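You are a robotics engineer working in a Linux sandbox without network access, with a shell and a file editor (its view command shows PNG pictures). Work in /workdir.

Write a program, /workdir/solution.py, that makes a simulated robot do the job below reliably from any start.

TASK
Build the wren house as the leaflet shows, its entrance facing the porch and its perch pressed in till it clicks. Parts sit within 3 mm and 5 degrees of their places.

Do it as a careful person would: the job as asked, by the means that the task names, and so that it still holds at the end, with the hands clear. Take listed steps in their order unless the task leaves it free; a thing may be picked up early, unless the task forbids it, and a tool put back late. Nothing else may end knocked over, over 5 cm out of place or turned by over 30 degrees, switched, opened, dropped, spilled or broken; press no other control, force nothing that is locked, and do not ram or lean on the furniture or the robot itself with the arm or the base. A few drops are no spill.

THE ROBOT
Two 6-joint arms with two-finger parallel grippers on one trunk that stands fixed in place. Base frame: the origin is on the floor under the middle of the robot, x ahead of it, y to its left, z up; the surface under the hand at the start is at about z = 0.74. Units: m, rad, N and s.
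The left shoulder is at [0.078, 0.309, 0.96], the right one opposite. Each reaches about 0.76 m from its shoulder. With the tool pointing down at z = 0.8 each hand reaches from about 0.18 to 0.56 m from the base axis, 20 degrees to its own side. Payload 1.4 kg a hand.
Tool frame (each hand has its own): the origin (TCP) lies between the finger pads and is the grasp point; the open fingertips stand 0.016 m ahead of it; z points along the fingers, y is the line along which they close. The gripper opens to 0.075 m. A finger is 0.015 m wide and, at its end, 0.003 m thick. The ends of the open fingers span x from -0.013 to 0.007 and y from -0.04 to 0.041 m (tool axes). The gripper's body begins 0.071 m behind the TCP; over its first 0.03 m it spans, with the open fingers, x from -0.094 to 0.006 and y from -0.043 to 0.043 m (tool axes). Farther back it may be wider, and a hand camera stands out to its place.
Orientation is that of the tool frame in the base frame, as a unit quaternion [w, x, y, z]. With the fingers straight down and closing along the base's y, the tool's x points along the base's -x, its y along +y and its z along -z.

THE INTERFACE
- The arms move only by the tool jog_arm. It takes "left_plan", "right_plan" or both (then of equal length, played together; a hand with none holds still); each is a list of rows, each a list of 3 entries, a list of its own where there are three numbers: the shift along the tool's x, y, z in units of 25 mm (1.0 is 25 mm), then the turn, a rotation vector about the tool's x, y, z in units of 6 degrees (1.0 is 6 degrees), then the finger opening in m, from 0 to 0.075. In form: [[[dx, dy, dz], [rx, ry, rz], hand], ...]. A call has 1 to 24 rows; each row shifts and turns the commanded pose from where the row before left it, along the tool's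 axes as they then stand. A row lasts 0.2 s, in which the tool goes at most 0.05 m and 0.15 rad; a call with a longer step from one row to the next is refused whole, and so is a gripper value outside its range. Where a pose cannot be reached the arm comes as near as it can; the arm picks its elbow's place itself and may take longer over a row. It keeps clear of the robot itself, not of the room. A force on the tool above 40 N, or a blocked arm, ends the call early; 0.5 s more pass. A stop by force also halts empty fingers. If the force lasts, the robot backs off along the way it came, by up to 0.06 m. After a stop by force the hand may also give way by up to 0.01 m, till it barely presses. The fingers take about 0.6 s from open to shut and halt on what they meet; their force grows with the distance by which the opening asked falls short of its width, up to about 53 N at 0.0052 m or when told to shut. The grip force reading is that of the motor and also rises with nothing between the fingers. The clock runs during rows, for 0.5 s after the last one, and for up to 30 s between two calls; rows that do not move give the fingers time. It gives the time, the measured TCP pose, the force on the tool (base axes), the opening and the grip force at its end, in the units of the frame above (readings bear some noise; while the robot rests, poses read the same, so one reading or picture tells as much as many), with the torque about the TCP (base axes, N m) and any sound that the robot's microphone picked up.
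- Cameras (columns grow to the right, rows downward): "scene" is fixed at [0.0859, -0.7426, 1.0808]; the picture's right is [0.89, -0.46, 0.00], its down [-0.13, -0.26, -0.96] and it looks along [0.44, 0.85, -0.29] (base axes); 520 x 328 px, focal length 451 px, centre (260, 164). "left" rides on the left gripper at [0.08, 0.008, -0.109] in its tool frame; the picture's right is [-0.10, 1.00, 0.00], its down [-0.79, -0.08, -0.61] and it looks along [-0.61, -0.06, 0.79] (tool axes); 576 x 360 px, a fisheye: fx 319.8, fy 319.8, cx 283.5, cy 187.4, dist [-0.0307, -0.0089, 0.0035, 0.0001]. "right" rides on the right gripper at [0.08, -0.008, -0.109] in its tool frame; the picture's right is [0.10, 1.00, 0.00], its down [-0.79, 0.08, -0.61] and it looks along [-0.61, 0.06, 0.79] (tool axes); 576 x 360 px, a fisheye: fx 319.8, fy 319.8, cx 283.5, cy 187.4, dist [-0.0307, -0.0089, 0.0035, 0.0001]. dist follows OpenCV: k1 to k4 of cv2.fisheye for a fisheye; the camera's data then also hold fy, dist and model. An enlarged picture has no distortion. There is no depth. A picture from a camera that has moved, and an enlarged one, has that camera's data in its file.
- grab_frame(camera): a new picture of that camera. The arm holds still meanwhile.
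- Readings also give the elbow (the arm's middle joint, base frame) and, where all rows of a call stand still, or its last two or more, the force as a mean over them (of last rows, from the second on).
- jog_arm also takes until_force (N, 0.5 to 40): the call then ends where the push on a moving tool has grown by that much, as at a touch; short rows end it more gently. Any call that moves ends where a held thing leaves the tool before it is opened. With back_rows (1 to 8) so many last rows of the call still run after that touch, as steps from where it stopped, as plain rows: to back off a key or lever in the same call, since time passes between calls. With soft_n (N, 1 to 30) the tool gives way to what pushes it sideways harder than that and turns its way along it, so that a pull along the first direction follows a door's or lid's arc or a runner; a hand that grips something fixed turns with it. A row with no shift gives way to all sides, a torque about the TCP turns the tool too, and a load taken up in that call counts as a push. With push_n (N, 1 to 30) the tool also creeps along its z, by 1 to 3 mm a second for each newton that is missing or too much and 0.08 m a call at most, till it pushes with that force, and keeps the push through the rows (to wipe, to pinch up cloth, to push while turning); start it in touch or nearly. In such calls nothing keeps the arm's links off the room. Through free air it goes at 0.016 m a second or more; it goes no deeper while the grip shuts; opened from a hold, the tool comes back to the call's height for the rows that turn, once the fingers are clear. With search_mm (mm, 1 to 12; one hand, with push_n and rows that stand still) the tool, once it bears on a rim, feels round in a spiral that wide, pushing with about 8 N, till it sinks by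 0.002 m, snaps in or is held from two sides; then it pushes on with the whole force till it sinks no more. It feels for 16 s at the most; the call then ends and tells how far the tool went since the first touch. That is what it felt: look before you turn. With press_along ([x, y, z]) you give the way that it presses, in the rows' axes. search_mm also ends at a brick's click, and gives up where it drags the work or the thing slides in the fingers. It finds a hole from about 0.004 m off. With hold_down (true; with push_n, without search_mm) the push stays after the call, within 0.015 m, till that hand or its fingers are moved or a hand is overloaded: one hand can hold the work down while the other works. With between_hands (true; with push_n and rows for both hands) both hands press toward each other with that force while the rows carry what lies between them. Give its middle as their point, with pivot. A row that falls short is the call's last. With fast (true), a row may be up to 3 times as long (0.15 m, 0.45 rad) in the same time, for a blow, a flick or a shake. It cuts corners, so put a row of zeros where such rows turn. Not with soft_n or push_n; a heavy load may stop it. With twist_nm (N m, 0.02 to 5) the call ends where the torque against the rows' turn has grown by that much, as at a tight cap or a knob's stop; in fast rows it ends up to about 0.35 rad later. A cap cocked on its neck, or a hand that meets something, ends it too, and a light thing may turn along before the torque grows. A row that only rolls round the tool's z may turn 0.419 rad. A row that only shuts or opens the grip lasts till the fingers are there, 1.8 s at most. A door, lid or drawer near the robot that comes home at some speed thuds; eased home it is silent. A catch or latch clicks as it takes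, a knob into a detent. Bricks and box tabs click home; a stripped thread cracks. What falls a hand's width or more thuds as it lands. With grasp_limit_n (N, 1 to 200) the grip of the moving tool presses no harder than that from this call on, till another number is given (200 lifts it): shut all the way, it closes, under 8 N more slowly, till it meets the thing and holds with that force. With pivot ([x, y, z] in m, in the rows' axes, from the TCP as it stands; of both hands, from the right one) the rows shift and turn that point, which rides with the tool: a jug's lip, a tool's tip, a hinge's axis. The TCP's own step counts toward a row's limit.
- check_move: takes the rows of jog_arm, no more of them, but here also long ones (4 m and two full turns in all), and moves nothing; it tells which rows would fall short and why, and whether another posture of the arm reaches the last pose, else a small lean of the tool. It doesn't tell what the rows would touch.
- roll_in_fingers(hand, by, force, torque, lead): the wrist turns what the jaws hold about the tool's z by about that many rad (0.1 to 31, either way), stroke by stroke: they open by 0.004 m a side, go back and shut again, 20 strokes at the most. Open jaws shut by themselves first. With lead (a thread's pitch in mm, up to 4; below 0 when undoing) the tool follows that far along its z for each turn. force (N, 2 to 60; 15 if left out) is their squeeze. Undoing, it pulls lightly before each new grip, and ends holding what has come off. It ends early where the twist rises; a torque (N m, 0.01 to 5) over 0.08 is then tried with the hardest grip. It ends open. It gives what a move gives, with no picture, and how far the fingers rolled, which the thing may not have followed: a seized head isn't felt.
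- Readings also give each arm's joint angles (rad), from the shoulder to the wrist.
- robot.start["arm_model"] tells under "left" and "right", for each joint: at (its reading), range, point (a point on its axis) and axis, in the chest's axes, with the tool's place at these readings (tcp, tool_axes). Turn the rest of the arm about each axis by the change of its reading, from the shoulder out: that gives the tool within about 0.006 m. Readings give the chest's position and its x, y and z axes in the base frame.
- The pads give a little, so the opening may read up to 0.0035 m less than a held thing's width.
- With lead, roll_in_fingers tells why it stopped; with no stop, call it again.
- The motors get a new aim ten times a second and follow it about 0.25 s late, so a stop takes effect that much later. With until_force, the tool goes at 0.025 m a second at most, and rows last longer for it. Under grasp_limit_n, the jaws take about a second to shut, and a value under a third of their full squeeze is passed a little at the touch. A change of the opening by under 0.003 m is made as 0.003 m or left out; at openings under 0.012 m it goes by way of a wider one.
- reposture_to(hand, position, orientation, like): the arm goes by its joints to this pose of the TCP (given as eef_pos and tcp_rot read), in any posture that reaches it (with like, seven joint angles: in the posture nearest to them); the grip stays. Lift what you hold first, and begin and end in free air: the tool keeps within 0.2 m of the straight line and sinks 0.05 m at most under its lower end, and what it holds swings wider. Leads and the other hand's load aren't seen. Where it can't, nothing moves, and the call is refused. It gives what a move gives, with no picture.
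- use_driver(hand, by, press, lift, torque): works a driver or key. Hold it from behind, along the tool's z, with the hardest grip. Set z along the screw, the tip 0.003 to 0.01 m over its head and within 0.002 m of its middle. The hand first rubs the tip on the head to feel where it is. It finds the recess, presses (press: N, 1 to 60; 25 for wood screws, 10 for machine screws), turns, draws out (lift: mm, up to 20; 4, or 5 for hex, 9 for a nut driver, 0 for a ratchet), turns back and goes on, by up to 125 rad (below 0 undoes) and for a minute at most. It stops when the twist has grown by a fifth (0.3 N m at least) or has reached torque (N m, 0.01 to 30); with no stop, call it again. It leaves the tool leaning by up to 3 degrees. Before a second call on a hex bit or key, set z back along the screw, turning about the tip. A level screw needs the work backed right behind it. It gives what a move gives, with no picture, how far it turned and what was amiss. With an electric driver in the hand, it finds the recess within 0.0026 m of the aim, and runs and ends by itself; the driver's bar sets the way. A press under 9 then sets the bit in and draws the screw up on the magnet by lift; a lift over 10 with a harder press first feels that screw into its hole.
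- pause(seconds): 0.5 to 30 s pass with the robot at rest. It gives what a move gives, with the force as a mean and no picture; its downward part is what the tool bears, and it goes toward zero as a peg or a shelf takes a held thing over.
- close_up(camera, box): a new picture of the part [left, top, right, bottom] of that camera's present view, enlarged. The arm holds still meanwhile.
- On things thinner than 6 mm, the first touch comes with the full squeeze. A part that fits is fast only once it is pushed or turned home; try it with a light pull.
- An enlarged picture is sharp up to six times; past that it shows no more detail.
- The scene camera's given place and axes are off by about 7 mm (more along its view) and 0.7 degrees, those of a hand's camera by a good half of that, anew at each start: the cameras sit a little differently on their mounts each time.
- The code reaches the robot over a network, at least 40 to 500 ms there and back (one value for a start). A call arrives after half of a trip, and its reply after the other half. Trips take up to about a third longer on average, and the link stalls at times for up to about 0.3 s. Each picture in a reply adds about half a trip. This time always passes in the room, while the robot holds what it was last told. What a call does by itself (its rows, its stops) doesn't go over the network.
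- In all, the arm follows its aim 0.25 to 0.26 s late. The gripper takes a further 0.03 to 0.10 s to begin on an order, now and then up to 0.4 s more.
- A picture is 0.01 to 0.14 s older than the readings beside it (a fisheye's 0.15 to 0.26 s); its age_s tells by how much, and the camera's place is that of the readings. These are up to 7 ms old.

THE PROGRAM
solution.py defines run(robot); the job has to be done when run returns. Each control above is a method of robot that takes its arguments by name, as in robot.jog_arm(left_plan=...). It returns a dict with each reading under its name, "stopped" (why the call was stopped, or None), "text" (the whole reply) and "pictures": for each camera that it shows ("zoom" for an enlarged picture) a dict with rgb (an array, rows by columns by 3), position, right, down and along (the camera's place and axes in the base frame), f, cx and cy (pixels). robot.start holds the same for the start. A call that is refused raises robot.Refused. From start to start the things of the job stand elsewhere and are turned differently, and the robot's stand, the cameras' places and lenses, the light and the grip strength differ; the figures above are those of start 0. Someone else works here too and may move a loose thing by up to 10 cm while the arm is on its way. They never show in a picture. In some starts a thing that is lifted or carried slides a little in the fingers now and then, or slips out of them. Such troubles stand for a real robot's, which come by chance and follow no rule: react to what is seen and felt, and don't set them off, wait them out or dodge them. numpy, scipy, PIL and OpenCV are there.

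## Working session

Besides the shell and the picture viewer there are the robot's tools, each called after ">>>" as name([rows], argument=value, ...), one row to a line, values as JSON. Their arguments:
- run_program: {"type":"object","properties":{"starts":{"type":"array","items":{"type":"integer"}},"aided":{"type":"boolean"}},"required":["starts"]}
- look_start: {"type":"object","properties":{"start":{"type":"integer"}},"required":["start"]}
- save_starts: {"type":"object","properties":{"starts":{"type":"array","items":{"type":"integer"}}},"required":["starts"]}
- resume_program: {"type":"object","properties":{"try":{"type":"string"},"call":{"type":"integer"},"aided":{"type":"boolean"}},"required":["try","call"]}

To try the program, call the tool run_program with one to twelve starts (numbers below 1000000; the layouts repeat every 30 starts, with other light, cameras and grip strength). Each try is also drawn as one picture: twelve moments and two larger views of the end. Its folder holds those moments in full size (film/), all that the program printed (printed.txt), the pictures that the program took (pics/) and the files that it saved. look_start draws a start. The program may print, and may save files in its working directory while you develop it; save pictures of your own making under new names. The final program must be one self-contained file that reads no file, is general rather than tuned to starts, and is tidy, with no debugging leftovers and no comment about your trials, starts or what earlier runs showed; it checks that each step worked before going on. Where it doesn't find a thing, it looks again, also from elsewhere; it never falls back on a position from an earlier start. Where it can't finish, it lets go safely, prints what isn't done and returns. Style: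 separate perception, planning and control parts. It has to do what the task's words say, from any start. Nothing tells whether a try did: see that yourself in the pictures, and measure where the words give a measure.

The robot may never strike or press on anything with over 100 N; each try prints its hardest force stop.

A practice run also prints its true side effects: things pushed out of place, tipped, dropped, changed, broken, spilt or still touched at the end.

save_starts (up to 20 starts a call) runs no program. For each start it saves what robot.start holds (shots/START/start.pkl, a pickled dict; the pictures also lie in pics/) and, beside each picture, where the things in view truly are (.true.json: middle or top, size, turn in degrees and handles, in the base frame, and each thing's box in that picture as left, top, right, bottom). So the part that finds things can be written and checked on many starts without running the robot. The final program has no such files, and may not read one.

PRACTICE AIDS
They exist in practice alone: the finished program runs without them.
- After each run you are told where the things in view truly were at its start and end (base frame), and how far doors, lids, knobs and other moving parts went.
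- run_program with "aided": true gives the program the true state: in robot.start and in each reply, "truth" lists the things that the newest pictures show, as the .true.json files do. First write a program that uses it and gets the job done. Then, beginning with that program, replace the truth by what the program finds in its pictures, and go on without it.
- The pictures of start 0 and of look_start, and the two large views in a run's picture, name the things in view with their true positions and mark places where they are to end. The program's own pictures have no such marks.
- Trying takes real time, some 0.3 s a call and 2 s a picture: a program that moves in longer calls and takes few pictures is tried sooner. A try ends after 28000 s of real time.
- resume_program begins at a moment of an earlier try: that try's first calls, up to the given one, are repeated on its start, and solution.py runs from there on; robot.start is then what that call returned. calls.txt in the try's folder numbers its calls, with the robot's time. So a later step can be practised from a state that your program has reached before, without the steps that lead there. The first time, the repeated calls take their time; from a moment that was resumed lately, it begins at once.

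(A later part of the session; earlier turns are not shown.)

```bash
cd /workdir; cat src/h_job.py
```

```text
from g_control import *

# ======================================================================================================================
# The job
# ======================================================================================================================


def overview(x, y, z, heading):
    return shift(x, y, z) @ turn("z", heading) @ DOWN


OVERVIEWS = {"right": [overview(330, -40, 955, 42), overview(415, -220, 960, 10), overview(235, -240, 980, 0)],
             "left": [overview(345, 130, 980, -28), overview(395, 340, 980, 0), overview(250, 340, 995, 0)]}
SPIRAL = np.array([np.interp(k, (0, 36, 48), (0, 7.5 * MM, 0)) * rot((0, 0.65 * k, 0))[:, 0] for k in range(49)])


class Builder:
    """Builds the house step by step, and looks after each step whether it worked."""

    STEPS_PER_PART = 26
    TWIN_LEAD = 25

    def __init__(self, robot):
        self.control = Control(robot)
        self.scene = self.control.scene
        self.planner = Planner(self.scene)
        self.surveys, self.steps, self.sited = 0, 0, False
        self.place = self.grip = self.setback = None
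        self.spotted_from = SAME

    # ---- moving

    def go(self, hand, tool):
        for _ in range(2):
            self.control.follow(hand, self.planner.route(hand, tool))
            if travel(self.scene.tool(hand), tool) < 0.03:
                return
        raise Setback(f"the {hand} arm falls short of its goal")

    def go_to_any(self, hand, tools):
        """Takes a hand to the first of these poses that it gets to; tells whether there was one."""
        for tool in tools:
            try:
                route = self.planner.route(hand, tool)
            except Setback:
                continue
            self.control.follow(hand, route)
            return True
        return False

    def park(self, hand):
        if travel(self.scene.tool(hand), PARKING[hand]) > 0.08:
            self.go(hand, PARKING[hand])

    def withdraw(self, hand, ways=None):
        """Takes a hand, and what it holds, straight out of a tight spot."""
        scene, planner, load = self.scene, self.planner, self.scene.load(hand)
        ways = ways if load is None else [planner.way_off(load)]
        tool = planner.way_out(hand, scene.tool(hand), scene.gap[hand], ways, load, planner.other_arm(hand))[0]
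        if travel(tool, scene.tool(hand)) > 0.001:
            self.control.move(hand, tool)

    @contextmanager
    def working_at(self, hand, tool):
        """A setback in this block makes the planner shun the tool pose."""
        try:
            yield
        except Setback:
            self.planner.shunned[hand].append(tool)
            raise

    # ---- looking

    def views(self, hand, *things):
        """A whole picture of a hand's camera, or an enlarged one where that holds all of the things."""
        points = np.vstack([apply(self.scene.where(thing), thing.shape.skin) for thing in things])
        return [self.control.look(hand, self.control.box_round(hand, points))]

    def require(self, thing, seen):
        if not seen:
            if not thing.held:
                self.scene.lose(thing)
            raise Setback(f"the {thing.shape.name} is not seen where it should be")

    def see(self, hand, thing, lead=None):
        """Measures a thing that should be in view. One that is held is known well enough if it is not."""
        root = self.scene.root(thing)
        self.require(root, self.scene.sight(self.views(hand, root, thing), thing, lead) or root.held)

    def see_at_house(self, part, hands):
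        """Measures the house and a part at it with these hands' cameras. Gives those of the two that were seen."""
        scene, seen = self.scene, set()
        if part.held:
            scene.loosen_load(part.on, 0.5)
        for hand in hands:
            views = self.views(hand, scene.house, part)
            if scene.sight(views, scene.house):
                seen.add(scene.house)
            if part.shape is PERCH:
                views = self.views(hand, part)
                scene.loosen_house(0.5)
                scene.sight(views, scene.house)
            if scene.sight(views, part):
                seen.add(part)
        return seen

    def watch(self, hand, part):
        """Takes a free hand to one pose after another till its camera sees a part at the house. Gives what it saw."""
        self.control.fingers(hand, OPEN)
        tools, seen = self.planner.witnesses(hand, part), set()
        for first in (0, 3, 6):
            if part not in seen and self.go_to_any(hand, tools[first:first + 3]):
                seen |= self.see_at_house(part, [hand])
        return seen

    def survey(self):
        """Looks over the bench with both hands, each time from somewhat other poses, and finds the things."""
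        views, aside = [], shift(*np.minimum(self.surveys, 1) * self.planner.random.uniform(-25, 25, 3))
        self.surveys += 1
        for hand, tools in OVERVIEWS.items():
            self.park(OTHER[hand])
            self.control.fingers(hand, OPEN)
            measured = self.surveys > 1
            for tool in tools:
                if self.go_to_any(hand, [aside @ tool, tool]):
                    views.append(self.control.look(hand))
                    measured = measured or self.scene.find_fingers(self.control.look(hand, FINGER_BOX))
        self.scene.take_stock(views)

    def spot(self, hand, hunt):
        """Searches a new picture for a missing thing, and tells whether an enlarged one bears a find out."""
        scene, thing, view = self.scene, hunt.thing, self.control.look(hand)
        for other in (scene.house, scene.rack, scene.tray):
            scene.sight([view], other)
        last, self.spotted_from = thing.local, view.tool
        if scene.search([view], thing, scene.sockets(thing)):
            if scene.sight(self.views(hand, thing), thing, 0):
                return True
            thing.local, thing.missing = last, True
        hunt.searched(view)
        return False

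    def find(self, thing):
        """Searches for a thing, again and again where it is likeliest to be."""
        scene, hunt = self.scene, Hunt(self.scene, thing)
        free = [hand for hand in HANDS if scene.load(hand) is None]
        for count in range(14):
            spot, thing.fallen = hunt.next_spot(), thing.fallen or (count > 2 and thing in scene.parts)
            hands = sorted(free, key=lambda hand: np.linalg.norm(scene.tool(hand)[:3, 3] - spot))
            if count == 0 and travel(scene.tool(hands[0]), self.spotted_from) > 0.03 and self.spot(hands[0], hunt):
                return
            self.steps += 0.3
            for hand in hands:
                self.park(OTHER[hand])
                tools = self.planner.viewpoints(hand, spot)[:4]
                if self.go_to_any(hand, self.planner.random.permutation(tools)):
                    self.control.fingers(hand, OPEN)
                    if self.spot(hand, hunt):
                        return
                    break
        raise Setback(f"the {thing.shape.name} is not to be found")

    # ---- taking and letting go

    def reach(self, thing, grip):
        """Brings the open fingers to a grip on a thing. Gives the pose that they came from, or None if the thing
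        turned out to lie elsewhere."""
        scene, control, hand = self.scene, self.control, grip.hand

        def miss():
            return np.abs(apply(scene.tool(hand) - scene.where(thing) @ grip.entry, FINGERTIPS)).max()

        if not thing.held:
            self.park(OTHER[hand])
        planned = scene.where(thing) @ grip.entry
        hover = self.planner.way_out(hand, planned, grip.opening, other=self.planner.other_arm(hand))[0]
        control.fingers(hand, min(scene.gap[hand], grip.opening))
        self.go(hand, hover)
        control.fingers(hand, grip.opening)
        self.see(hand, thing, self.TWIN_LEAD)
        tool = scene.where(thing) @ grip.entry
        if travel(planned, tool) > 0.025 or np.linalg.norm((tool - planned)[:3, 3]) > 0.012:
            if thing.fallen:
                self.planner.shunned[hand].append(planned)
            return None
        hover = tool @ inv(planned) @ hover
        control.move(hand, hover, pose(tool[:3, :3], tool[:3, 3] + 0.005 * unit((hover - tool)[:3, 3])), step=0.01)
        self.see(hand, thing, self.TWIN_LEAD)
        if travel(scene.where(thing) @ grip.entry, tool) > 0.015:
            raise Setback(f"the {thing.shape.name} has been moved")
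        control.settle(hand, scene.where(thing) @ grip.entry, miss, 0.001)
        return hover

    def take(self, thing, grip):
        """Shuts the fingers on a thing."""
        scene, control, hand = self.scene, self.control, grip.hand
        with self.working_at(hand, scene.where(thing) @ grip.entry):
            hover = self.reach(thing, grip)
            if hover is None:
                return
            control.fingers(hand, SHUT)
            local = scene.grasped(thing, grip)
            if travel(grip.entry, grip.tool) > 0.001:
                control.move(hand, LIFT @ scene.tool(hand), step=0.005)
            if not -0.0035 < scene.gap[hand] - grip.width < 0.002:
                control.fingers(hand, grip.opening)
                control.move(hand, hover)
                if not thing.held:
                    scene.lose(thing)
                raise Setback(f"the fingers missed the {thing.shape.name}")
        scene.hold(thing, hand, local)
        self.grip = grip

    def nudge(self, part):
        """Pushes a part that cannot be taken to where it can; it is looked for anew in any case."""
        scene = self.scene
        try:
            grip, push = self.planner.nudge(part)
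            with self.working_at(grip.hand, scene.where(part) @ grip.tool):
                if self.reach(part, grip) is not None:
                    scene.put(part, None, push @ scene.where(part), doubt(20, 15))
                    part.fallen = True
                    self.control.move(grip.hand, scene.where(part) @ grip.tool, step=0.006, until_force=25)
                    self.withdraw(grip.hand)
        finally:
            scene.lose(part)

    def release(self, thing, opening=None):
        scene, hand = self.scene, thing.on
        scene.put(thing, None, scene.where(thing), doubt(2, 2))
        self.control.fingers(hand, opening or let_go(scene.gap[hand]))

    def lay_down(self, part, T, grip):
        """Lays a part down at T, or as nearly so as it can be with the tool at the pose grip in its frame."""
        scene, hand = self.scene, part.on
        lowest = [apply(resting, part.shape.skin)[:, 2].min() for resting in (T, T @ grip @ part.local)]
        tool = pose(None, (0, 0, max(lowest[0] - lowest[1], 0))) @ T @ grip
        self.park(OTHER[hand])
        with self.working_at(hand, tool):
            self.go(hand, LIFT @ tool)
            views = [self.control.look(hand)]
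            for thing in (scene.tray, scene.house):
                scene.sight(views, thing)
            self.control.move(hand, shift(z=6) @ tool)
            self.control.move(hand, shift(z=-1) @ tool, step=0.002)
        self.release(part)
        resting = scene.resting_pose(part, T)
        scene.put(part, None, T if resting is None else resting, doubt(3, 3))
        self.withdraw(hand)
        self.see(hand, part)

    def hand_over(self, part, T, grip):
        """Holds a part at T for the other hand to take with that grip."""
        giver = part.on
        self.park(grip.hand)
        self.go(giver, T @ inv(part.local))
        self.take(part, grip)
        if part.on == grip.hand:
            self.control.fingers(giver, let_go(self.scene.gap[giver]))
            self.scene.loosen_load(grip.hand, 3)
            self.withdraw(giver)
            self.park(giver)

    def regrip(self, part):
        """Lays a part down or hands it over, so that it can be taken with a grip that leads to its place."""
        scene, planner, hand = self.scene, self.planner, part.on
        scene.loosen_load(hand, 1.2)
        scene.sight(self.views(hand, part), part)
        put, held = planner.place_costs(part, self.place), replace(self.grip, tool=inv(part.local))
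        for grip in [held.tool, self.grip.tool] + [inv(slip @ part.local) for slip in SLIPS[:4]]:
            T = planner.stopover(part, put, replace(held, tool=grip))
            if T is not None:
                return self.lay_down(part, T, grip)
        meeting = planner.meeting(part, put, held)
        if meeting is None:
            return self.set_aside(part)
        self.hand_over(part, *meeting)

    def set_aside(self, part):
        """Sets a held part down as it is, on an open spot."""
        T = self.planner.refuge(part)
        if T is None:
            raise Setback(f"the {part.shape.name} can be laid down nowhere")
        part.fallen = True
        self.lay_down(part, T, inv(part.local))

    # ---- the steps

    def lay_floor(self):
        """Slides the floor toward where the hands can build on it best; tells whether there was a way to do so."""
        scene, house = self.scene, self.scene.house
        for site in takewhile(lambda site: site is not None, self.planner.sites()[:12]):
            try:
                grip, path = self.planner.slide(site)
            except Setback:
                continue
            self.take(house, grip)
            if house.held:
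                self.control.move(grip.hand, *(shift(z=0.5) @ path @ inv(house.local))[::-3][::-1], step=0.02)
                self.release(house, grip.opening)
                self.withdraw(grip.hand, [(0, 0, 1)])
                self.see(grip.hand, house)
                self.sited = max(apart(scene.where(house), site)) < 10
            return True
        self.sited = True
        return False

    def fetch(self, shape):
        """Takes a part of that shape, once the floor is in a fit place; or else a part that is in its way."""
        if not (self.sited and self.planner.can_build()) and self.lay_floor():
            return
        part, self.place, grip = self.planner.errand(shape)
        if grip is None:
            obstacle = self.planner.obstacle(part)
            if obstacle is None:
                return self.nudge(part)
            self.scene.lose(part)
            part, grip = obstacle
        self.take(part, grip)
        self.withdraw(grip.hand)

    def deliver(self, part):
        """Puts a held part into its place, or changes its grip if that does not allow it."""
        scene, control, hand, shape = self.scene, self.control, part.on, part.shape
        seat = self.planner.seat(part, self.place)
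        if seat is None:
            return self.regrip(part)
        fitting, aside = Fitting(scene, part, seat), ASIDE.get(shape, SAME)
        self.park(OTHER[hand])
        with self.working_at(hand, fitting.tool(-fitting.guided)):
            self.go(hand, fitting.tool(HOVER, aside))
            scene.loosen_load(hand, 1.5, 0.2)
            seen = self.see_at_house(part, [hand])
            if travel(scene.tool(hand), fitting.tool(HOVER, aside)) > 0.03:
                return
            watched = self.watch(OTHER[hand], part)
            hands = [OTHER[hand], hand] if part in watched else [hand]
            seen |= watched | self.see_at_house(part, [hand])
            for thing in (scene.house, part):
                self.require(thing, thing in seen)
            if travel(scene.tool(hand), fitting.tool(HOVER, aside)) > 0.03:
                return
            control.move(hand, fitting.tool(10, aside), fitting.tool(5, twist(twist_of(aside) / 4)))
            (self.press if shape is PERCH else self.insert)(fitting, hands)
        self.release(part)
        if shape is not PERCH:
            self.withdraw(hand)
            self.check(part, seat, hands)
        scene.attach(part, seat)

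    def aim(self, fitting, hands, dither):
        """Brings a part's leading points just before their holes."""
        hand = fitting.part.on
        self.see_at_house(fitting.part, hands)
        if travel(self.scene.tool(hand), fitting.tool(5)) > 0.025:
            raise Setback(f"the {fitting.part.shape.name} has slid in the fingers")
        self.control.settle(hand, fitting.tool(2, dither), lambda: fitting.miss(dither), 0.0007)

    def insert(self, fitting, hands):
        """Lowers a part from just before its place into it."""
        shape, hand = fitting.part.shape, fitting.part.on
        for dither in fitting.dithers():
            self.aim(fitting, hands, dither)
            self.control.move(hand, fitting.tool(-fitting.guided - 2, dither), step=0.003, until_force=10)
            self.scene.loosen_house(3 if shape is PANEL else 1)
            if fitting.depth() > fitting.guided - 2.5:
                return
            self.control.move(hand, fitting.tool(5))
            self.scene.loosen_load(hand, 1.2, 0.2)
        raise Setback(f"the {shape.name} does not go in")

    def press(self, fitting, hands):
        """Backs the house with the free hand, finds the hole with the perch's tip, and presses it in till it clicks."""
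        scene, control, perch = self.scene, self.control, fitting.part
        hand, backer = perch.on, OTHER[perch.on]
        self.see_at_house(perch, hands)
        backing = self.planner.backing(hand, fitting.tool(-fitting.guided))
        control.fingers(backer, SHUT)
        self.go(backer, scene.site @ shift(y=25) @ backing)
        scene.sight([control.look(backer)], scene.house)
        control.clicked = False
        for dither in fitting.dithers():
            control.move(backer, scene.site @ shift(y=3) @ backing)
            control.move(backer, scene.site @ backing, step=0.002)
            scene.loosen_house(1)
            if not fitting.entered():
                self.aim(fitting, [hand], dither)
                control.move(hand, fitting.tool(-1, dither), step=0.002)
                self.push(perch, (1.5, 4, 7), SPIRAL)
            if fitting.entered():
                control.move(hand, fitting.squared())
                self.push(perch, (6, 13, 16, 20, 23))
            if control.clicked:
                return
            if not fitting.entered():
                control.move(hand, fitting.tool(6), step=0.003)
                scene.loosen_house(2)
        raise Setback("the perch does not click")

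    def push(self, perch, forces, stirring=None):
        """Squeezes the house between the perch and the other hand with one force after another till it clicks, under
        the first of them stirring the perch through these offsets in the floor's frame; then eases off and looks."""
        scene, hand, axes = self.scene, perch.on, self.scene.site[:3, :3]
        pushes = {hand: (perch.local[:3, 3], axes[:, 1]), OTHER[hand]: (FINGERTIPS.mean(0), -axes[:, 1])}
        squeeze = Squeeze(self.control, pushes)
        for newtons in forces:
            if self.control.clicked or max(map(squeeze.ground, HANDS)) > 0.02:
                break
            squeeze.to(newtons)
            if stirring is not None and newtons == forces[0]:
                squeeze.stir(hand, stirring @ axes.T)
        squeeze.to(0)
        scene.loosen_house(4)
        scene.loosen_load(hand, 0.7)
        scene.sight([self.control.look(OTHER[hand])], scene.house)
        self.see_at_house(perch, [hand])

    def check(self, part, seat, hands):
        """Looks whether a part that was let go sits in its place."""
        scene = self.scene
        scene.put(part, None, scene.site @ seat, doubt(2, 2))
        part.fallen = True
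        seen = part in self.see_at_house(part, hands) or any(part in self.watch(hand, part) for hand in HANDS)
        self.require(part, seen)
        mm, degrees = min((apart(T, scene.where(part)) for T in scene.site @ seat @ LIKE_TURNS[part.shape]), key=sum)
        if mm > 2.7 or degrees > 4:
            raise Setback(f"the {part.shape.name} sits {mm:.1f} mm and {degrees:.1f} degrees off its place")

    # ---- the whole

    def left_to_do(self):
        left = list(LEAFLET_ORDER)
        for part in self.scene.parts:
            if part.on is self.scene.house:
                left.remove(part.shape)
        return left

    def step(self):
        scene, shape = self.scene, self.left_to_do()[0]
        bases = [scene.house, scene.tray] + [scene.rack] * (shape in BOARDS)
        missing = [thing for thing in bases + scene.loose(shape) if thing.missing]
        held = [part for part in scene.parts if part.held]
        if any(thing.local is None for thing in (scene.house, scene.rack, scene.tray)):
            self.survey()
        elif held and held[0].shape is not shape:
            self.set_aside(held[0])
        elif missing:
            self.find(missing[0])
        elif held:
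            self.deliver(held[0])
        else:
            self.fetch(shape)

    def attempt(self, action, *arguments):
        """Does something; tells whether that went without a setback. Sums that have no solution count as one."""
        try:
            action(*arguments)
        except (Setback, np.linalg.LinAlgError, ValueError) as setback:
            self.setback = setback
            return False
        return True

    def free_hands(self):
        """Takes both hands out of tight spots. A perch in its hole would drag the house along, so it is let go."""
        scene, perch = self.scene, self.scene.parts[-1]
        if scene.house.held:
            self.release(scene.house, self.grip.opening)
        if perch.held and Fitting(scene, perch, PLACES[PERCH][0]).entered():
            self.release(perch)
        for hand in HANDS:
            self.attempt(self.withdraw, hand)

    def add_part(self):
        """Takes steps till one more part is in its place; tells whether that came about."""
        count, self.steps = len(self.left_to_do()), 0
        while self.steps < self.STEPS_PER_PART:
            self.steps += 1
            if not self.attempt(self.step):
                self.free_hands()
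            if len(self.left_to_do()) < count:
                return True
        return False

    def finish(self):
        """Lays down what is still held and takes the hands away."""
        for part in self.scene.parts:
            if part.held:
                self.attempt(self.set_aside, part)
        self.free_hands()
        for hand in HANDS + HANDS:
            self.attempt(self.park, hand)

    def build(self):
        done = all(self.add_part() for _ in LEAFLET_ORDER)
        if not done:
            names = ", ".join(shape.name for shape in self.left_to_do())
            print(f"Not in place: {names}. Last setback: {self.setback}.")
        self.finish()


def run(robot):
    Builder(robot).build()
```

>>> run_program(starts=[330,331,334,335,337,339,342,345,346,347,348,350], aided=false)

```text
start 330: the program ran to its end; ended at 455 s after 300 calls; force stops 0; side effects: none; picture: runs/050_start330/film.png
truly, at the start (base frame, m): wren house floor middle [0.439, 0.061, 0.749], turned -75.0 degrees; plain gable middle [0.549, 0.352, 0.828], turned -86.0 degrees; entrance gable middle [0.479, 0.347, 0.828], turned -86.0 degrees; wren house wall middle [0.404, 0.341, 0.803], turned -86.0 degrees; roof panel middle [0.5, -0.158, 0.759], turned -87.0 degrees; wren house wall middle [0.334, 0.336, 0.803], turned -86.0 degrees; roof panel middle [0.506, -0.278, 0.759], turned -87.0 degrees; ridge beam middle [0.347, -0.189, 0.758], turned 3.0 degrees; perch middle [0.389, -0.306, 0.755], turned -155.0 degrees; roof parts board middle [0.448, -0.22, 0.751], turned -87.0 degrees; slotted wall board middle [0.439, 0.344, 0.752], turned -86.0 degrees; wren house leaflet middle [0.74, 0.147, 0.873], turned -96.0 degrees
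truly, at the end (base frame, m): wren house floor middle [0.414, 0.081, 0.749], turned 28.0 degrees; plain gable middle [0.384, 0.138, 0.821], turned -152.0 degrees; entrance gable middle [0.431, 0.051, 0.821], turned 28.0 degrees; wren house wall middle [0.451, 0.117, 0.796], turned 118.0 degrees; roof panel middle [0.453, 0.118, 0.868], turned 28.0 degrees; wren house wall middle [0.363, 0.07, 0.796], turned 118.0 degrees; roof panel middle [0.362, 0.07, 0.868], turned -152.0 degrees; ridge beam middle [0.407, 0.094, 0.892], turned 29.0 degrees; perch middle [0.44, 0.034, 0.794], turned -155.0 degrees; slotted wall board middle [0.439, 0.344, 0.752], turned -86.0 degrees; roof parts board middle [0.448, -0.22, 0.751], turned -87.0 degrees

start 331: the program ran to its end; ended at 450 s after 311 calls; force stops 0; side effects: none; picture: runs/050_start331/film.png
truly, at the start (base frame, m): wren house floor middle [0.454, -0.018, 0.749], turned 101.0 degrees; plain gable middle [0.495, 0.239, 0.828], turned -100.0 degrees; entrance gable middle [0.426, 0.251, 0.828], turned -100.0 degrees; wren house wall middle [0.352, 0.264, 0.803], turned -100.0 degrees; roof panel middle [0.451, -0.229, 0.759], turned -95.0 degrees; wren house wall middle [0.283, 0.277, 0.803], turned -100.0 degrees; roof panel middle [0.481, -0.355, 0.759], turned -116.0 degrees; ridge beam middle [0.295, -0.24, 0.758], turned -5.0 degrees; perch middle [0.347, -0.282, 0.755], turned 144.0 degrees; roof parts board middle [0.391, -0.283, 0.751], turned -95.0 degrees; slotted wall board middle [0.387, 0.258, 0.752], turned -100.0 degrees
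truly, at the end (base frame, m): wren house floor middle [0.334, 0.038, 0.749], turned 150.0 degrees; plain gable middle [0.301, -0.017, 0.821], turned 150.0 degrees; entrance gable middle [0.352, 0.068, 0.821], turned 150.0 degrees; wren house wall middle [0.37, 0.001, 0.796], turned 60.0 degrees; roof panel middle [0.371, -0.001, 0.868], turned -31.0 degrees; roof panel middle [0.282, 0.051, 0.868], turned 149.0 degrees; ridge beam middle [0.326, 0.025, 0.892], turned -30.0 degrees; perch middle [0.361, 0.084, 0.794], turned -31.0 degrees; roof parts board middle [0.391, -0.283, 0.751], turned -95.0 degrees; slotted wall board middle [0.387, 0.258, 0.752], turned -100.0 degrees

start 334: the program ran to its end; ended at 465 s after 312 calls; force stops 0; side effects: none; picture: runs/050_start334/film.png
truly, at the start (base frame, m): wren house floor middle [0.37, 0.094, 0.749], turned 137.0 degrees; plain gable middle [0.447, 0.341, 0.828], turned -97.0 degrees; entrance gable middle [0.377, 0.35, 0.828], turned -97.0 degrees; wren house wall middle [0.303, 0.359, 0.803], turned -97.0 degrees; roof panel middle [0.397, -0.111, 0.759], turned -90.0 degrees; wren house wall middle [0.233, 0.368, 0.803], turned -97.0 degrees; roof panel middle [0.383, -0.263, 0.759], turned -5.0 degrees; ridge beam middle [0.242, -0.135, 0.758], turned 0.0 degrees; perch middle [0.267, -0.264, 0.755], turned -23.0 degrees; slotted wall board middle [0.338, 0.355, 0.752], turned -97.0 degrees; roof parts board middle [0.342, -0.17, 0.751], turned -90.0 degrees
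truly, at the end (base frame, m): wren house floor middle [0.389, 0.11, 0.749], turned 163.0 degrees; plain gable middle [0.369, 0.048, 0.821], turned 163.0 degrees; entrance gable middle [0.399, 0.143, 0.821], turned 163.0 degrees; wren house wall middle [0.337, 0.11, 0.796], turned 73.0 degrees; roof panel middle [0.433, 0.08, 0.868], turned -18.0 degrees; roof panel middle [0.335, 0.111, 0.868], turned 162.0 degrees; ridge beam middle [0.384, 0.095, 0.892], turned -17.0 degrees; perch middle [0.405, 0.161, 0.794], turned 163.0 degrees; slotted wall board middle [0.338, 0.355, 0.752], turned -97.0 degrees; roof parts board middle [0.342, -0.17, 0.751], turned -90.0 degrees

start 335: the program ran to its end; ended at 465 s after 306 calls; force stops 0; side effects: none; picture: runs/050_start335/film.png
truly, at the start (base frame, m): wren house floor middle [0.295, 0.151, 0.749], turned 150.0 degrees; plain gable middle [0.452, 0.39, 0.828], turned -90.0 degrees; entrance gable middle [0.382, 0.39, 0.828], turned -90.0 degrees; wren house wall middle [0.307, 0.39, 0.803], turned -90.0 degrees; roof panel middle [0.343, -0.08, 0.759], turned 14.0 degrees; wren house wall middle [0.237, 0.39, 0.803], turned -90.0 degrees; roof panel middle [0.427, -0.259, 0.759], turned -54.0 degrees; ridge beam middle [0.244, -0.138, 0.758], turned 1.0 degrees; perch middle [0.278, -0.278, 0.755], turned 85.0 degrees; slotted wall board middle [0.342, 0.39, 0.752], turned -90.0 degrees; roof parts board middle [0.345, -0.17, 0.751], turned -89.0 degrees
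truly, at the end (base frame, m): wren house floor middle [0.405, 0.147, 0.749], turned 62.0 degrees; plain gable middle [0.348, 0.178, 0.821], turned -118.0 degrees; entrance gable middle [0.435, 0.132, 0.821], turned 62.0 degrees; roof panel middle [0.415, 0.2, 0.868], turned 62.0 degrees; wren house wall middle [0.368, 0.11, 0.796], turned 152.0 degrees; roof panel middle [0.367, 0.11, 0.868], turned -118.0 degrees; ridge beam middle [0.391, 0.155, 0.892], turned 62.0 degrees; perch middle [0.452, 0.123, 0.794], turned -118.0 degrees; slotted wall board middle [0.342, 0.39, 0.752], turned -90.0 degrees; roof parts board middle [0.345, -0.17, 0.751], turned -89.0 degrees

start 337: the program ran to its end; ended at 506 s after 300 calls; force stops 0; side effects: none; picture: runs/050_start337/film.png
truly, at the start (base frame, m): wren house floor middle [0.385, 0.09, 0.749], turned 21.0 degrees; plain gable middle [0.449, 0.358, 0.828], turned -103.0 degrees; entrance gable middle [0.381, 0.373, 0.828], turned -103.0 degrees; wren house wall middle [0.308, 0.39, 0.803], turned -103.0 degrees; roof panel middle [0.393, -0.099, 0.759], turned 85.0 degrees; wren house wall middle [0.239, 0.406, 0.803], turned -103.0 degrees; roof panel middle [0.417, -0.268, 0.759], turned 171.0 degrees; ridge beam middle [0.247, -0.146, 0.758], turned -4.0 degrees; perch middle [0.293, -0.08, 0.755], turned 125.0 degrees; roof parts board middle [0.344, -0.188, 0.751], turned -94.0 degrees; slotted wall board middle [0.342, 0.382, 0.752], turned -103.0 degrees; wren house leaflet middle [0.663, 0.07, 0.873], turned -95.0 degrees
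truly, at the end (base frame, m): wren house floor middle [0.388, 0.084, 0.749], turned 43.0 degrees; plain gable middle [0.344, 0.131, 0.821], turned -137.0 degrees; entrance gable middle [0.412, 0.059, 0.821], turned 43.0 degrees; wren house wall middle [0.415, 0.129, 0.796], turned 133.0 degrees; roof panel middle [0.415, 0.13, 0.868], turned 43.0 degrees; wren house wall middle [0.341, 0.061, 0.796], turned 133.0 degrees; roof panel middle [0.34, 0.06, 0.868], turned -137.0 degrees; ridge beam middle [0.378, 0.095, 0.892], turned 44.0 degrees; perch middle [0.424, 0.046, 0.794], turned 43.0 degrees; slotted wall board middle [0.342, 0.382, 0.752], turned -103.0 degrees; roof parts board middle [0.344, -0.188, 0.751], turned -94.0 degrees

start 339: the program ran to its end; ended at 421 s after 267 calls; force stops 0; side effects: none; picture: runs/050_start339/film.png
truly, at the start (base frame, m): wren house floor middle [0.285, -0.022, 0.749], turned 66.0 degrees; plain gable middle [0.447, 0.227, 0.828], turned -95.0 degrees; entrance gable middle [0.377, 0.233, 0.828], turned -95.0 degrees; wren house wall middle [0.303, 0.239, 0.803], turned -95.0 degrees; roof panel middle [0.422, -0.237, 0.759], turned 90.0 degrees; wren house wall middle [0.233, 0.244, 0.803], turned -95.0 degrees; roof panel middle [0.44, -0.387, 0.759], turned -118.0 degrees; ridge beam middle [0.238, -0.269, 0.758], turned -3.0 degrees; perch middle [0.328, -0.413, 0.755], turned -122.0 degrees; roof parts board middle [0.336, -0.309, 0.751], turned -93.0 degrees; slotted wall board middle [0.337, 0.236, 0.752], turned -95.0 degrees; wren house leaflet middle [0.657, -0.078, 0.873], turned -90.0 degrees
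truly, at the end (base frame, m): wren house floor middle [0.303, -0.068, 0.749], turned 1.0 degrees; plain gable middle [0.302, -0.004, 0.821], turned 1.0 degrees; entrance gable middle [0.304, -0.103, 0.821], turned 1.0 degrees; wren house wall middle [0.253, -0.055, 0.796], turned -89.0 degrees; roof panel middle [0.354, -0.052, 0.868], turned 1.0 degrees; wren house wall middle [0.353, -0.053, 0.796], turned -89.0 degrees; roof panel middle [0.251, -0.054, 0.868], turned -179.0 degrees; ridge beam middle [0.303, -0.053, 0.892], turned 2.0 degrees; perch middle [0.304, -0.122, 0.794], turned 2.0 degrees; roof parts board middle [0.336, -0.308, 0.751], turned -93.0 degrees; slotted wall board middle [0.337, 0.236, 0.752], turned -95.0 degrees

start 342: the program ran to its end; ended at 641 s after 449 calls; force stops 0; side effects: none; picture: runs/050_start342/film.png
truly, at the start (base frame, m): wren house floor middle [0.389, -0.002, 0.749], turned -41.0 degrees; plain gable middle [0.552, 0.24, 0.828], turned -90.0 degrees; entrance gable middle [0.482, 0.24, 0.828], turned -90.0 degrees; wren house wall middle [0.407, 0.24, 0.803], turned -90.0 degrees; roof panel middle [0.524, -0.244, 0.759], turned -101.0 degrees; wren house wall middle [0.337, 0.24, 0.803], turned -90.0 degrees; roof panel middle [0.517, -0.4, 0.759], turned 112.0 degrees; ridge beam middle [0.356, -0.212, 0.758], turned 141.0 degrees; perch middle [0.387, -0.335, 0.755], turned 173.0 degrees; roof parts board middle [0.439, -0.312, 0.751], turned -90.0 degrees; slotted wall board middle [0.442, 0.24, 0.752], turned -90.0 degrees
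truly, at the end (base frame, m): wren house floor middle [0.376, 0.001, 0.749], turned 150.0 degrees; plain gable middle [0.343, -0.055, 0.821], turned -30.0 degrees; entrance gable middle [0.393, 0.03, 0.821], turned 150.0 degrees; wren house wall middle [0.325, 0.013, 0.796], turned -120.0 degrees; roof panel middle [0.412, -0.038, 0.868], turned -31.0 degrees; wren house wall middle [0.411, -0.037, 0.796], turned 60.0 degrees; roof panel middle [0.324, 0.014, 0.868], turned 149.0 degrees; ridge beam middle [0.368, -0.012, 0.892], turned 150.0 degrees; perch middle [0.403, 0.047, 0.794], turned -30.0 degrees; roof parts board middle [0.439, -0.312, 0.751], turned -90.0 degrees; slotted wall board middle [0.442, 0.24, 0.752], turned -90.0 degrees

start 345: the program ran to its end; ended at 474 s after 315 calls; force stops 0; side effects: none; picture: runs/050_start345/film.png
truly, at the start (base frame, m): wren house floor middle [0.469, 0.113, 0.749], turned 74.0 degrees; plain gable middle [0.498, 0.351, 0.828], turned -92.0 degrees; entrance gable middle [0.428, 0.353, 0.828], turned -92.0 degrees; wren house wall middle [0.353, 0.356, 0.803], turned -92.0 degrees; roof panel middle [0.419, -0.149, 0.759], turned -8.0 degrees; wren house wall middle [0.283, 0.358, 0.803], turned -92.0 degrees; roof panel middle [0.461, -0.315, 0.759], turned 89.0 degrees; ridge beam middle [0.268, -0.15, 0.758], turned -169.0 degrees; perch middle [0.288, -0.301, 0.755], turned 52.0 degrees; slotted wall board middle [0.388, 0.354, 0.752], turned -92.0 degrees; roof parts board middle [0.376, -0.249, 0.751], turned -84.0 degrees
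truly, at the end (base frame, m): wren house floor middle [0.394, 0.106, 0.749], turned 44.0 degrees; plain gable middle [0.349, 0.152, 0.821], turned 44.0 degrees; entrance gable middle [0.418, 0.082, 0.821], turned 44.0 degrees; roof panel middle [0.421, 0.153, 0.868], turned 45.0 degrees; wren house wall middle [0.348, 0.082, 0.796], turned 134.0 degrees; roof panel middle [0.347, 0.081, 0.868], turned -135.0 degrees; ridge beam middle [0.384, 0.117, 0.892], turned -135.0 degrees; perch middle [0.431, 0.068, 0.794], turned 44.0 degrees; slotted wall board middle [0.388, 0.354, 0.752], turned -92.0 degrees; roof parts board middle [0.376, -0.249, 0.751], turned -84.0 degrees

start 346: the program ran to its end; ended at 451 s after 297 calls; force stops 0; side effects: none; picture: runs/050_start346/film.png
truly, at the start (base frame, m): wren house floor middle [0.508, 0.176, 0.749], turned 100.0 degrees; plain gable middle [0.552, 0.39, 0.828], turned -90.0 degrees; entrance gable middle [0.482, 0.39, 0.828], turned -90.0 degrees; wren house wall middle [0.407, 0.39, 0.803], turned -90.0 degrees; roof panel middle [0.5, -0.114, 0.759], turned 88.0 degrees; wren house wall middle [0.337, 0.39, 0.803], turned -90.0 degrees; roof panel middle [0.509, -0.275, 0.759], turned 104.0 degrees; ridge beam middle [0.342, -0.135, 0.758], turned 0.0 degrees; perch middle [0.389, -0.131, 0.755], turned -35.0 degrees; roof parts board middle [0.442, -0.17, 0.751], turned -90.0 degrees; slotted wall board middle [0.442, 0.39, 0.752], turned -90.0 degrees
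truly, at the end (base frame, m): wren house floor middle [0.438, 0.149, 0.749], turned 60.0 degrees; plain gable middle [0.381, 0.181, 0.821], turned -120.0 degrees; entrance gable middle [0.467, 0.132, 0.821], turned 60.0 degrees; wren house wall middle [0.449, 0.2, 0.796], turned 150.0 degrees; roof panel middle [0.449, 0.201, 0.868], turned 60.0 degrees; wren house wall middle [0.4, 0.113, 0.796], turned 150.0 degrees; roof panel middle [0.399, 0.111, 0.868], turned -120.0 degrees; ridge beam middle [0.424, 0.156, 0.892], turned 61.0 degrees; perch middle [0.483, 0.122, 0.794], turned -120.0 degrees; slotted wall board middle [0.442, 0.39, 0.752], turned -90.0 degrees; roof parts board middle [0.442, -0.17, 0.751], turned -90.0 degrees

start 347: the program ran to its end; ended at 545 s after 302 calls; force stops 0; side effects: none; picture: runs/050_start347/film.png
truly, at the start (base frame, m): wren house floor middle [0.408, 0.097, 0.749], turned 44.0 degrees; plain gable middle [0.448, 0.344, 0.828], turned -91.0 degrees; entrance gable middle [0.378, 0.345, 0.828], turned -91.0 degrees; wren house wall middle [0.303, 0.346, 0.803], turned -91.0 degrees; roof panel middle [0.4, -0.117, 0.759], turned -168.0 degrees; wren house wall middle [0.233, 0.347, 0.803], turned -91.0 degrees; roof panel middle [0.303, -0.322, 0.759], turned 151.0 degrees; ridge beam middle [0.232, -0.131, 0.758], turned -3.0 degrees; perch middle [0.297, -0.138, 0.755], turned 1.0 degrees; roof parts board middle [0.338, -0.216, 0.751], turned -91.0 degrees; slotted wall board middle [0.338, 0.345, 0.752], turned -91.0 degrees; wren house leaflet middle [0.669, 0.08, 0.873], turned -86.0 degrees
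truly, at the end (base frame, m): wren house floor middle [0.381, 0.095, 0.749], turned 60.0 degrees; plain gable middle [0.325, 0.127, 0.821], turned 60.0 degrees; entrance gable middle [0.411, 0.078, 0.821], turned 60.0 degrees; wren house wall middle [0.394, 0.146, 0.796], turned 150.0 degrees; roof panel middle [0.394, 0.147, 0.868], turned 60.0 degrees; wren house wall middle [0.344, 0.059, 0.796], turned 150.0 degrees; roof panel middle [0.343, 0.058, 0.868], turned -120.0 degrees; ridge beam middle [0.368, 0.103, 0.892], turned 61.0 degrees; perch middle [0.428, 0.069, 0.794], turned -120.0 degrees; slotted wall board middle [0.338, 0.345, 0.752], turned -91.0 degrees; roof parts board middle [0.338, -0.216, 0.751], turned -91.0 degrees

start 348: the program ran to its end; ended at 457 s after 312 calls; force stops 0; side effects: none; picture: runs/050_start348/film.png
truly, at the start (base frame, m): wren house floor middle [0.479, -0.006, 0.749], turned -68.0 degrees; plain gable middle [0.551, 0.306, 0.828], turned -88.0 degrees; entrance gable middle [0.481, 0.304, 0.828], turned -88.0 degrees; wren house wall middle [0.406, 0.301, 0.803], turned -88.0 degrees; roof panel middle [0.524, -0.192, 0.759], turned 72.0 degrees; wren house wall middle [0.336, 0.299, 0.803], turned -88.0 degrees; roof panel middle [0.545, -0.359, 0.759], turned -139.0 degrees; ridge beam middle [0.357, -0.245, 0.758], turned 0.0 degrees; perch middle [0.415, -0.362, 0.755], turned 99.0 degrees; roof parts board middle [0.457, -0.28, 0.751], turned -90.0 degrees; slotted wall board middle [0.441, 0.302, 0.752], turned -88.0 degrees
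truly, at the end (base frame, m): wren house floor middle [0.357, -0.04, 0.749], turned 0.0 degrees; plain gable middle [0.357, 0.025, 0.821], turned -180.0 degrees; entrance gable middle [0.357, -0.074, 0.821], turned 0.0 degrees; wren house wall middle [0.407, -0.025, 0.796], turned -90.0 degrees; roof panel middle [0.409, -0.024, 0.868], turned 0.0 degrees; wren house wall middle [0.306, -0.025, 0.796], turned -90.0 degrees; roof panel middle [0.306, -0.025, 0.868], turned -180.0 degrees; ridge beam middle [0.357, -0.024, 0.892], turned 1.0 degrees; perch middle [0.357, -0.093, 0.794], turned 1.0 degrees; slotted wall board middle [0.441, 0.302, 0.752], turned -88.0 degrees; roof parts board middle [0.457, -0.28, 0.751], turned -90.0 degrees

start 350: the program ran to its end; ended at 437 s after 268 calls; force stops 0; side effects: none; picture: runs/050_start350/film.png
truly, at the start (base frame, m): wren house floor middle [0.311, 0.017, 0.749], turned 147.0 degrees; plain gable middle [0.449, 0.276, 0.828], turned -93.0 degrees; entrance gable middle [0.379, 0.28, 0.828], turned -93.0 degrees; wren house wall middle [0.304, 0.283, 0.803], turned -93.0 degrees; roof panel middle [0.402, -0.201, 0.759], turned -91.0 degrees; wren house wall middle [0.234, 0.286, 0.803], turned -93.0 degrees; roof panel middle [0.366, -0.342, 0.759], turned -27.0 degrees; ridge beam middle [0.247, -0.223, 0.758], turned -1.0 degrees; perch middle [0.304, -0.199, 0.755], turned -47.0 degrees; roof parts board middle [0.346, -0.259, 0.751], turned -91.0 degrees; slotted wall board middle [0.339, 0.281, 0.752], turned -93.0 degrees; wren house leaflet middle [0.634, -0.023, 0.873], turned -94.0 degrees
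truly, at the end (base frame, m): wren house floor middle [0.312, 0.022, 0.749], turned 148.0 degrees; plain gable middle [0.278, -0.032, 0.821], turned -32.0 degrees; entrance gable middle [0.331, 0.051, 0.821], turned 148.0 degrees; wren house wall middle [0.347, -0.017, 0.796], turned -122.0 degrees; roof panel middle [0.261, 0.037, 0.868], turned 147.0 degrees; wren house wall middle [0.262, 0.037, 0.796], turned -122.0 degrees; roof panel middle [0.348, -0.018, 0.868], turned -33.0 degrees; ridge beam middle [0.304, 0.01, 0.892], turned -32.0 degrees; perch middle [0.341, 0.067, 0.794], turned 148.0 degrees; slotted wall board middle [0.339, 0.281, 0.752], turned -93.0 degrees; roof parts board middle [0.346, -0.259, 0.751], turned -91.0 degrees
```

```bash
cd /workdir/runs; ls 050_start342; head -20 050_start342/calls.txt; for d in 050_*; do echo "== $d printed: $(wc -c < $d/printed.txt)"; grep -i -c "snap\|click" $d/calls.txt; grep -i "thud\|left the\|slip\|heard\|stopped" $d/calls.txt | cut -c1-200 | head -12; done
```

```text
calls.txt
film
film.png
pics
printed.txt
solution.py
1 0.8 s jog_arm
2 3.5 s jog_arm
3 3.6 s grab_frame
4 4.0 s close_up
5 6.6 s jog_arm
6 6.8 s grab_frame
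7 9.1 s jog_arm
8 9.2 s grab_frame
9 11.5 s jog_arm
10 12.4 s jog_arm
11 15.2 s jog_arm
12 15.4 s grab_frame
13 15.6 s close_up
14 18.2 s jog_arm
15 18.3 s grab_frame
16 20.4 s jog_arm
17 20.6 s grab_frame
18 41.7 s jog_arm
19 45.1 s jog_arm
20 45.3 s grab_frame
== 050_start330 printed: 0
0
== 050_start331 printed: 0
0
== 050_start334 printed: 0
0
== 050_start335 printed: 0
0
== 050_start337 printed: 0
0
== 050_start339 printed: 0
0
== 050_start342 printed: 0
0
== 050_start345 printed: 0
0
== 050_start346 printed: 0
0
== 050_start347 printed: 0
0
== 050_start348 printed: 0
0
== 050_start350 printed: 0
0
```

View /workdir/runs/050_start342/film.png

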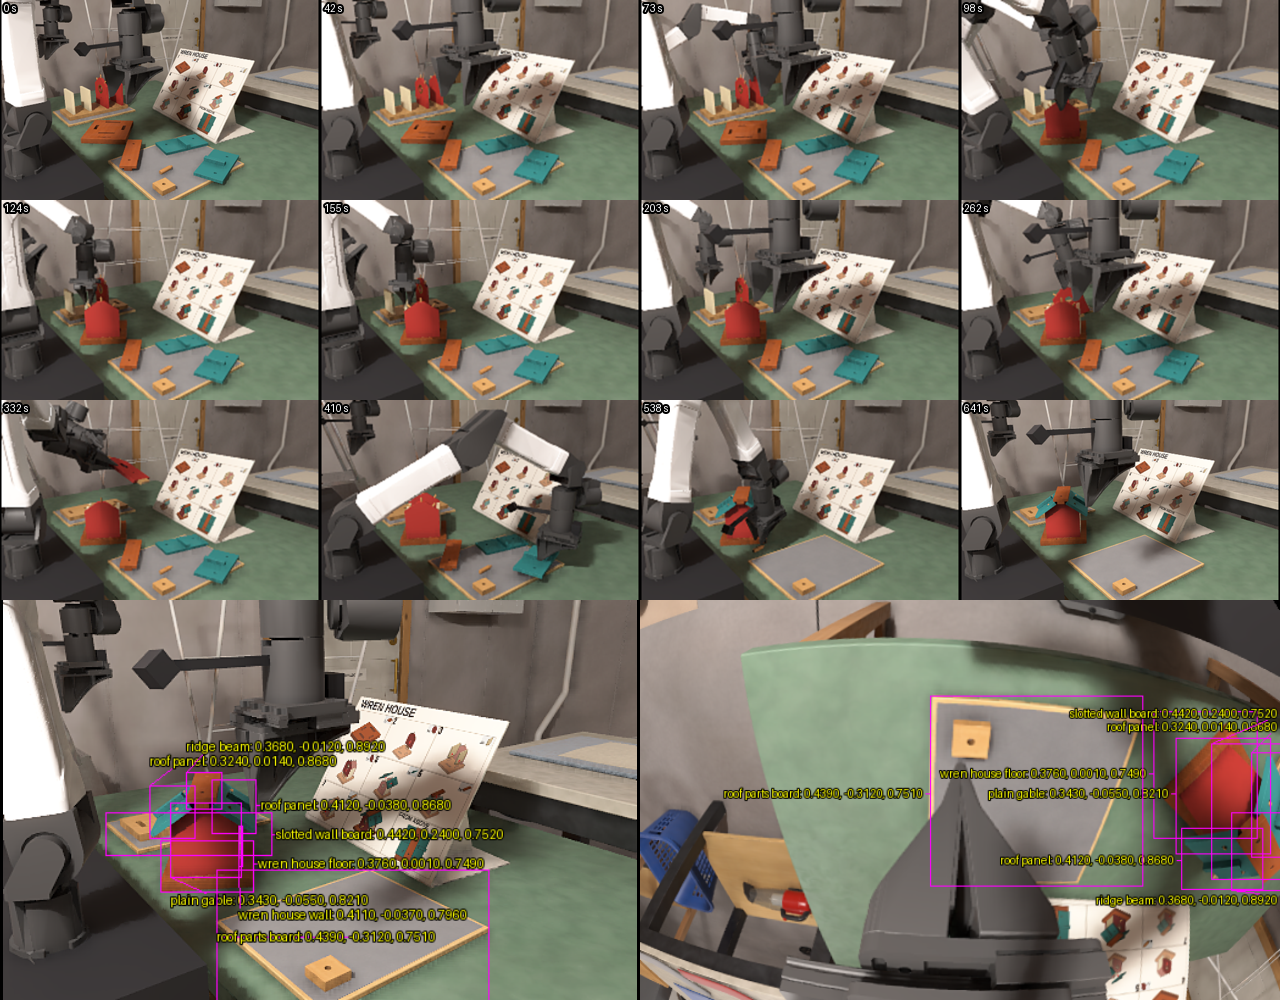

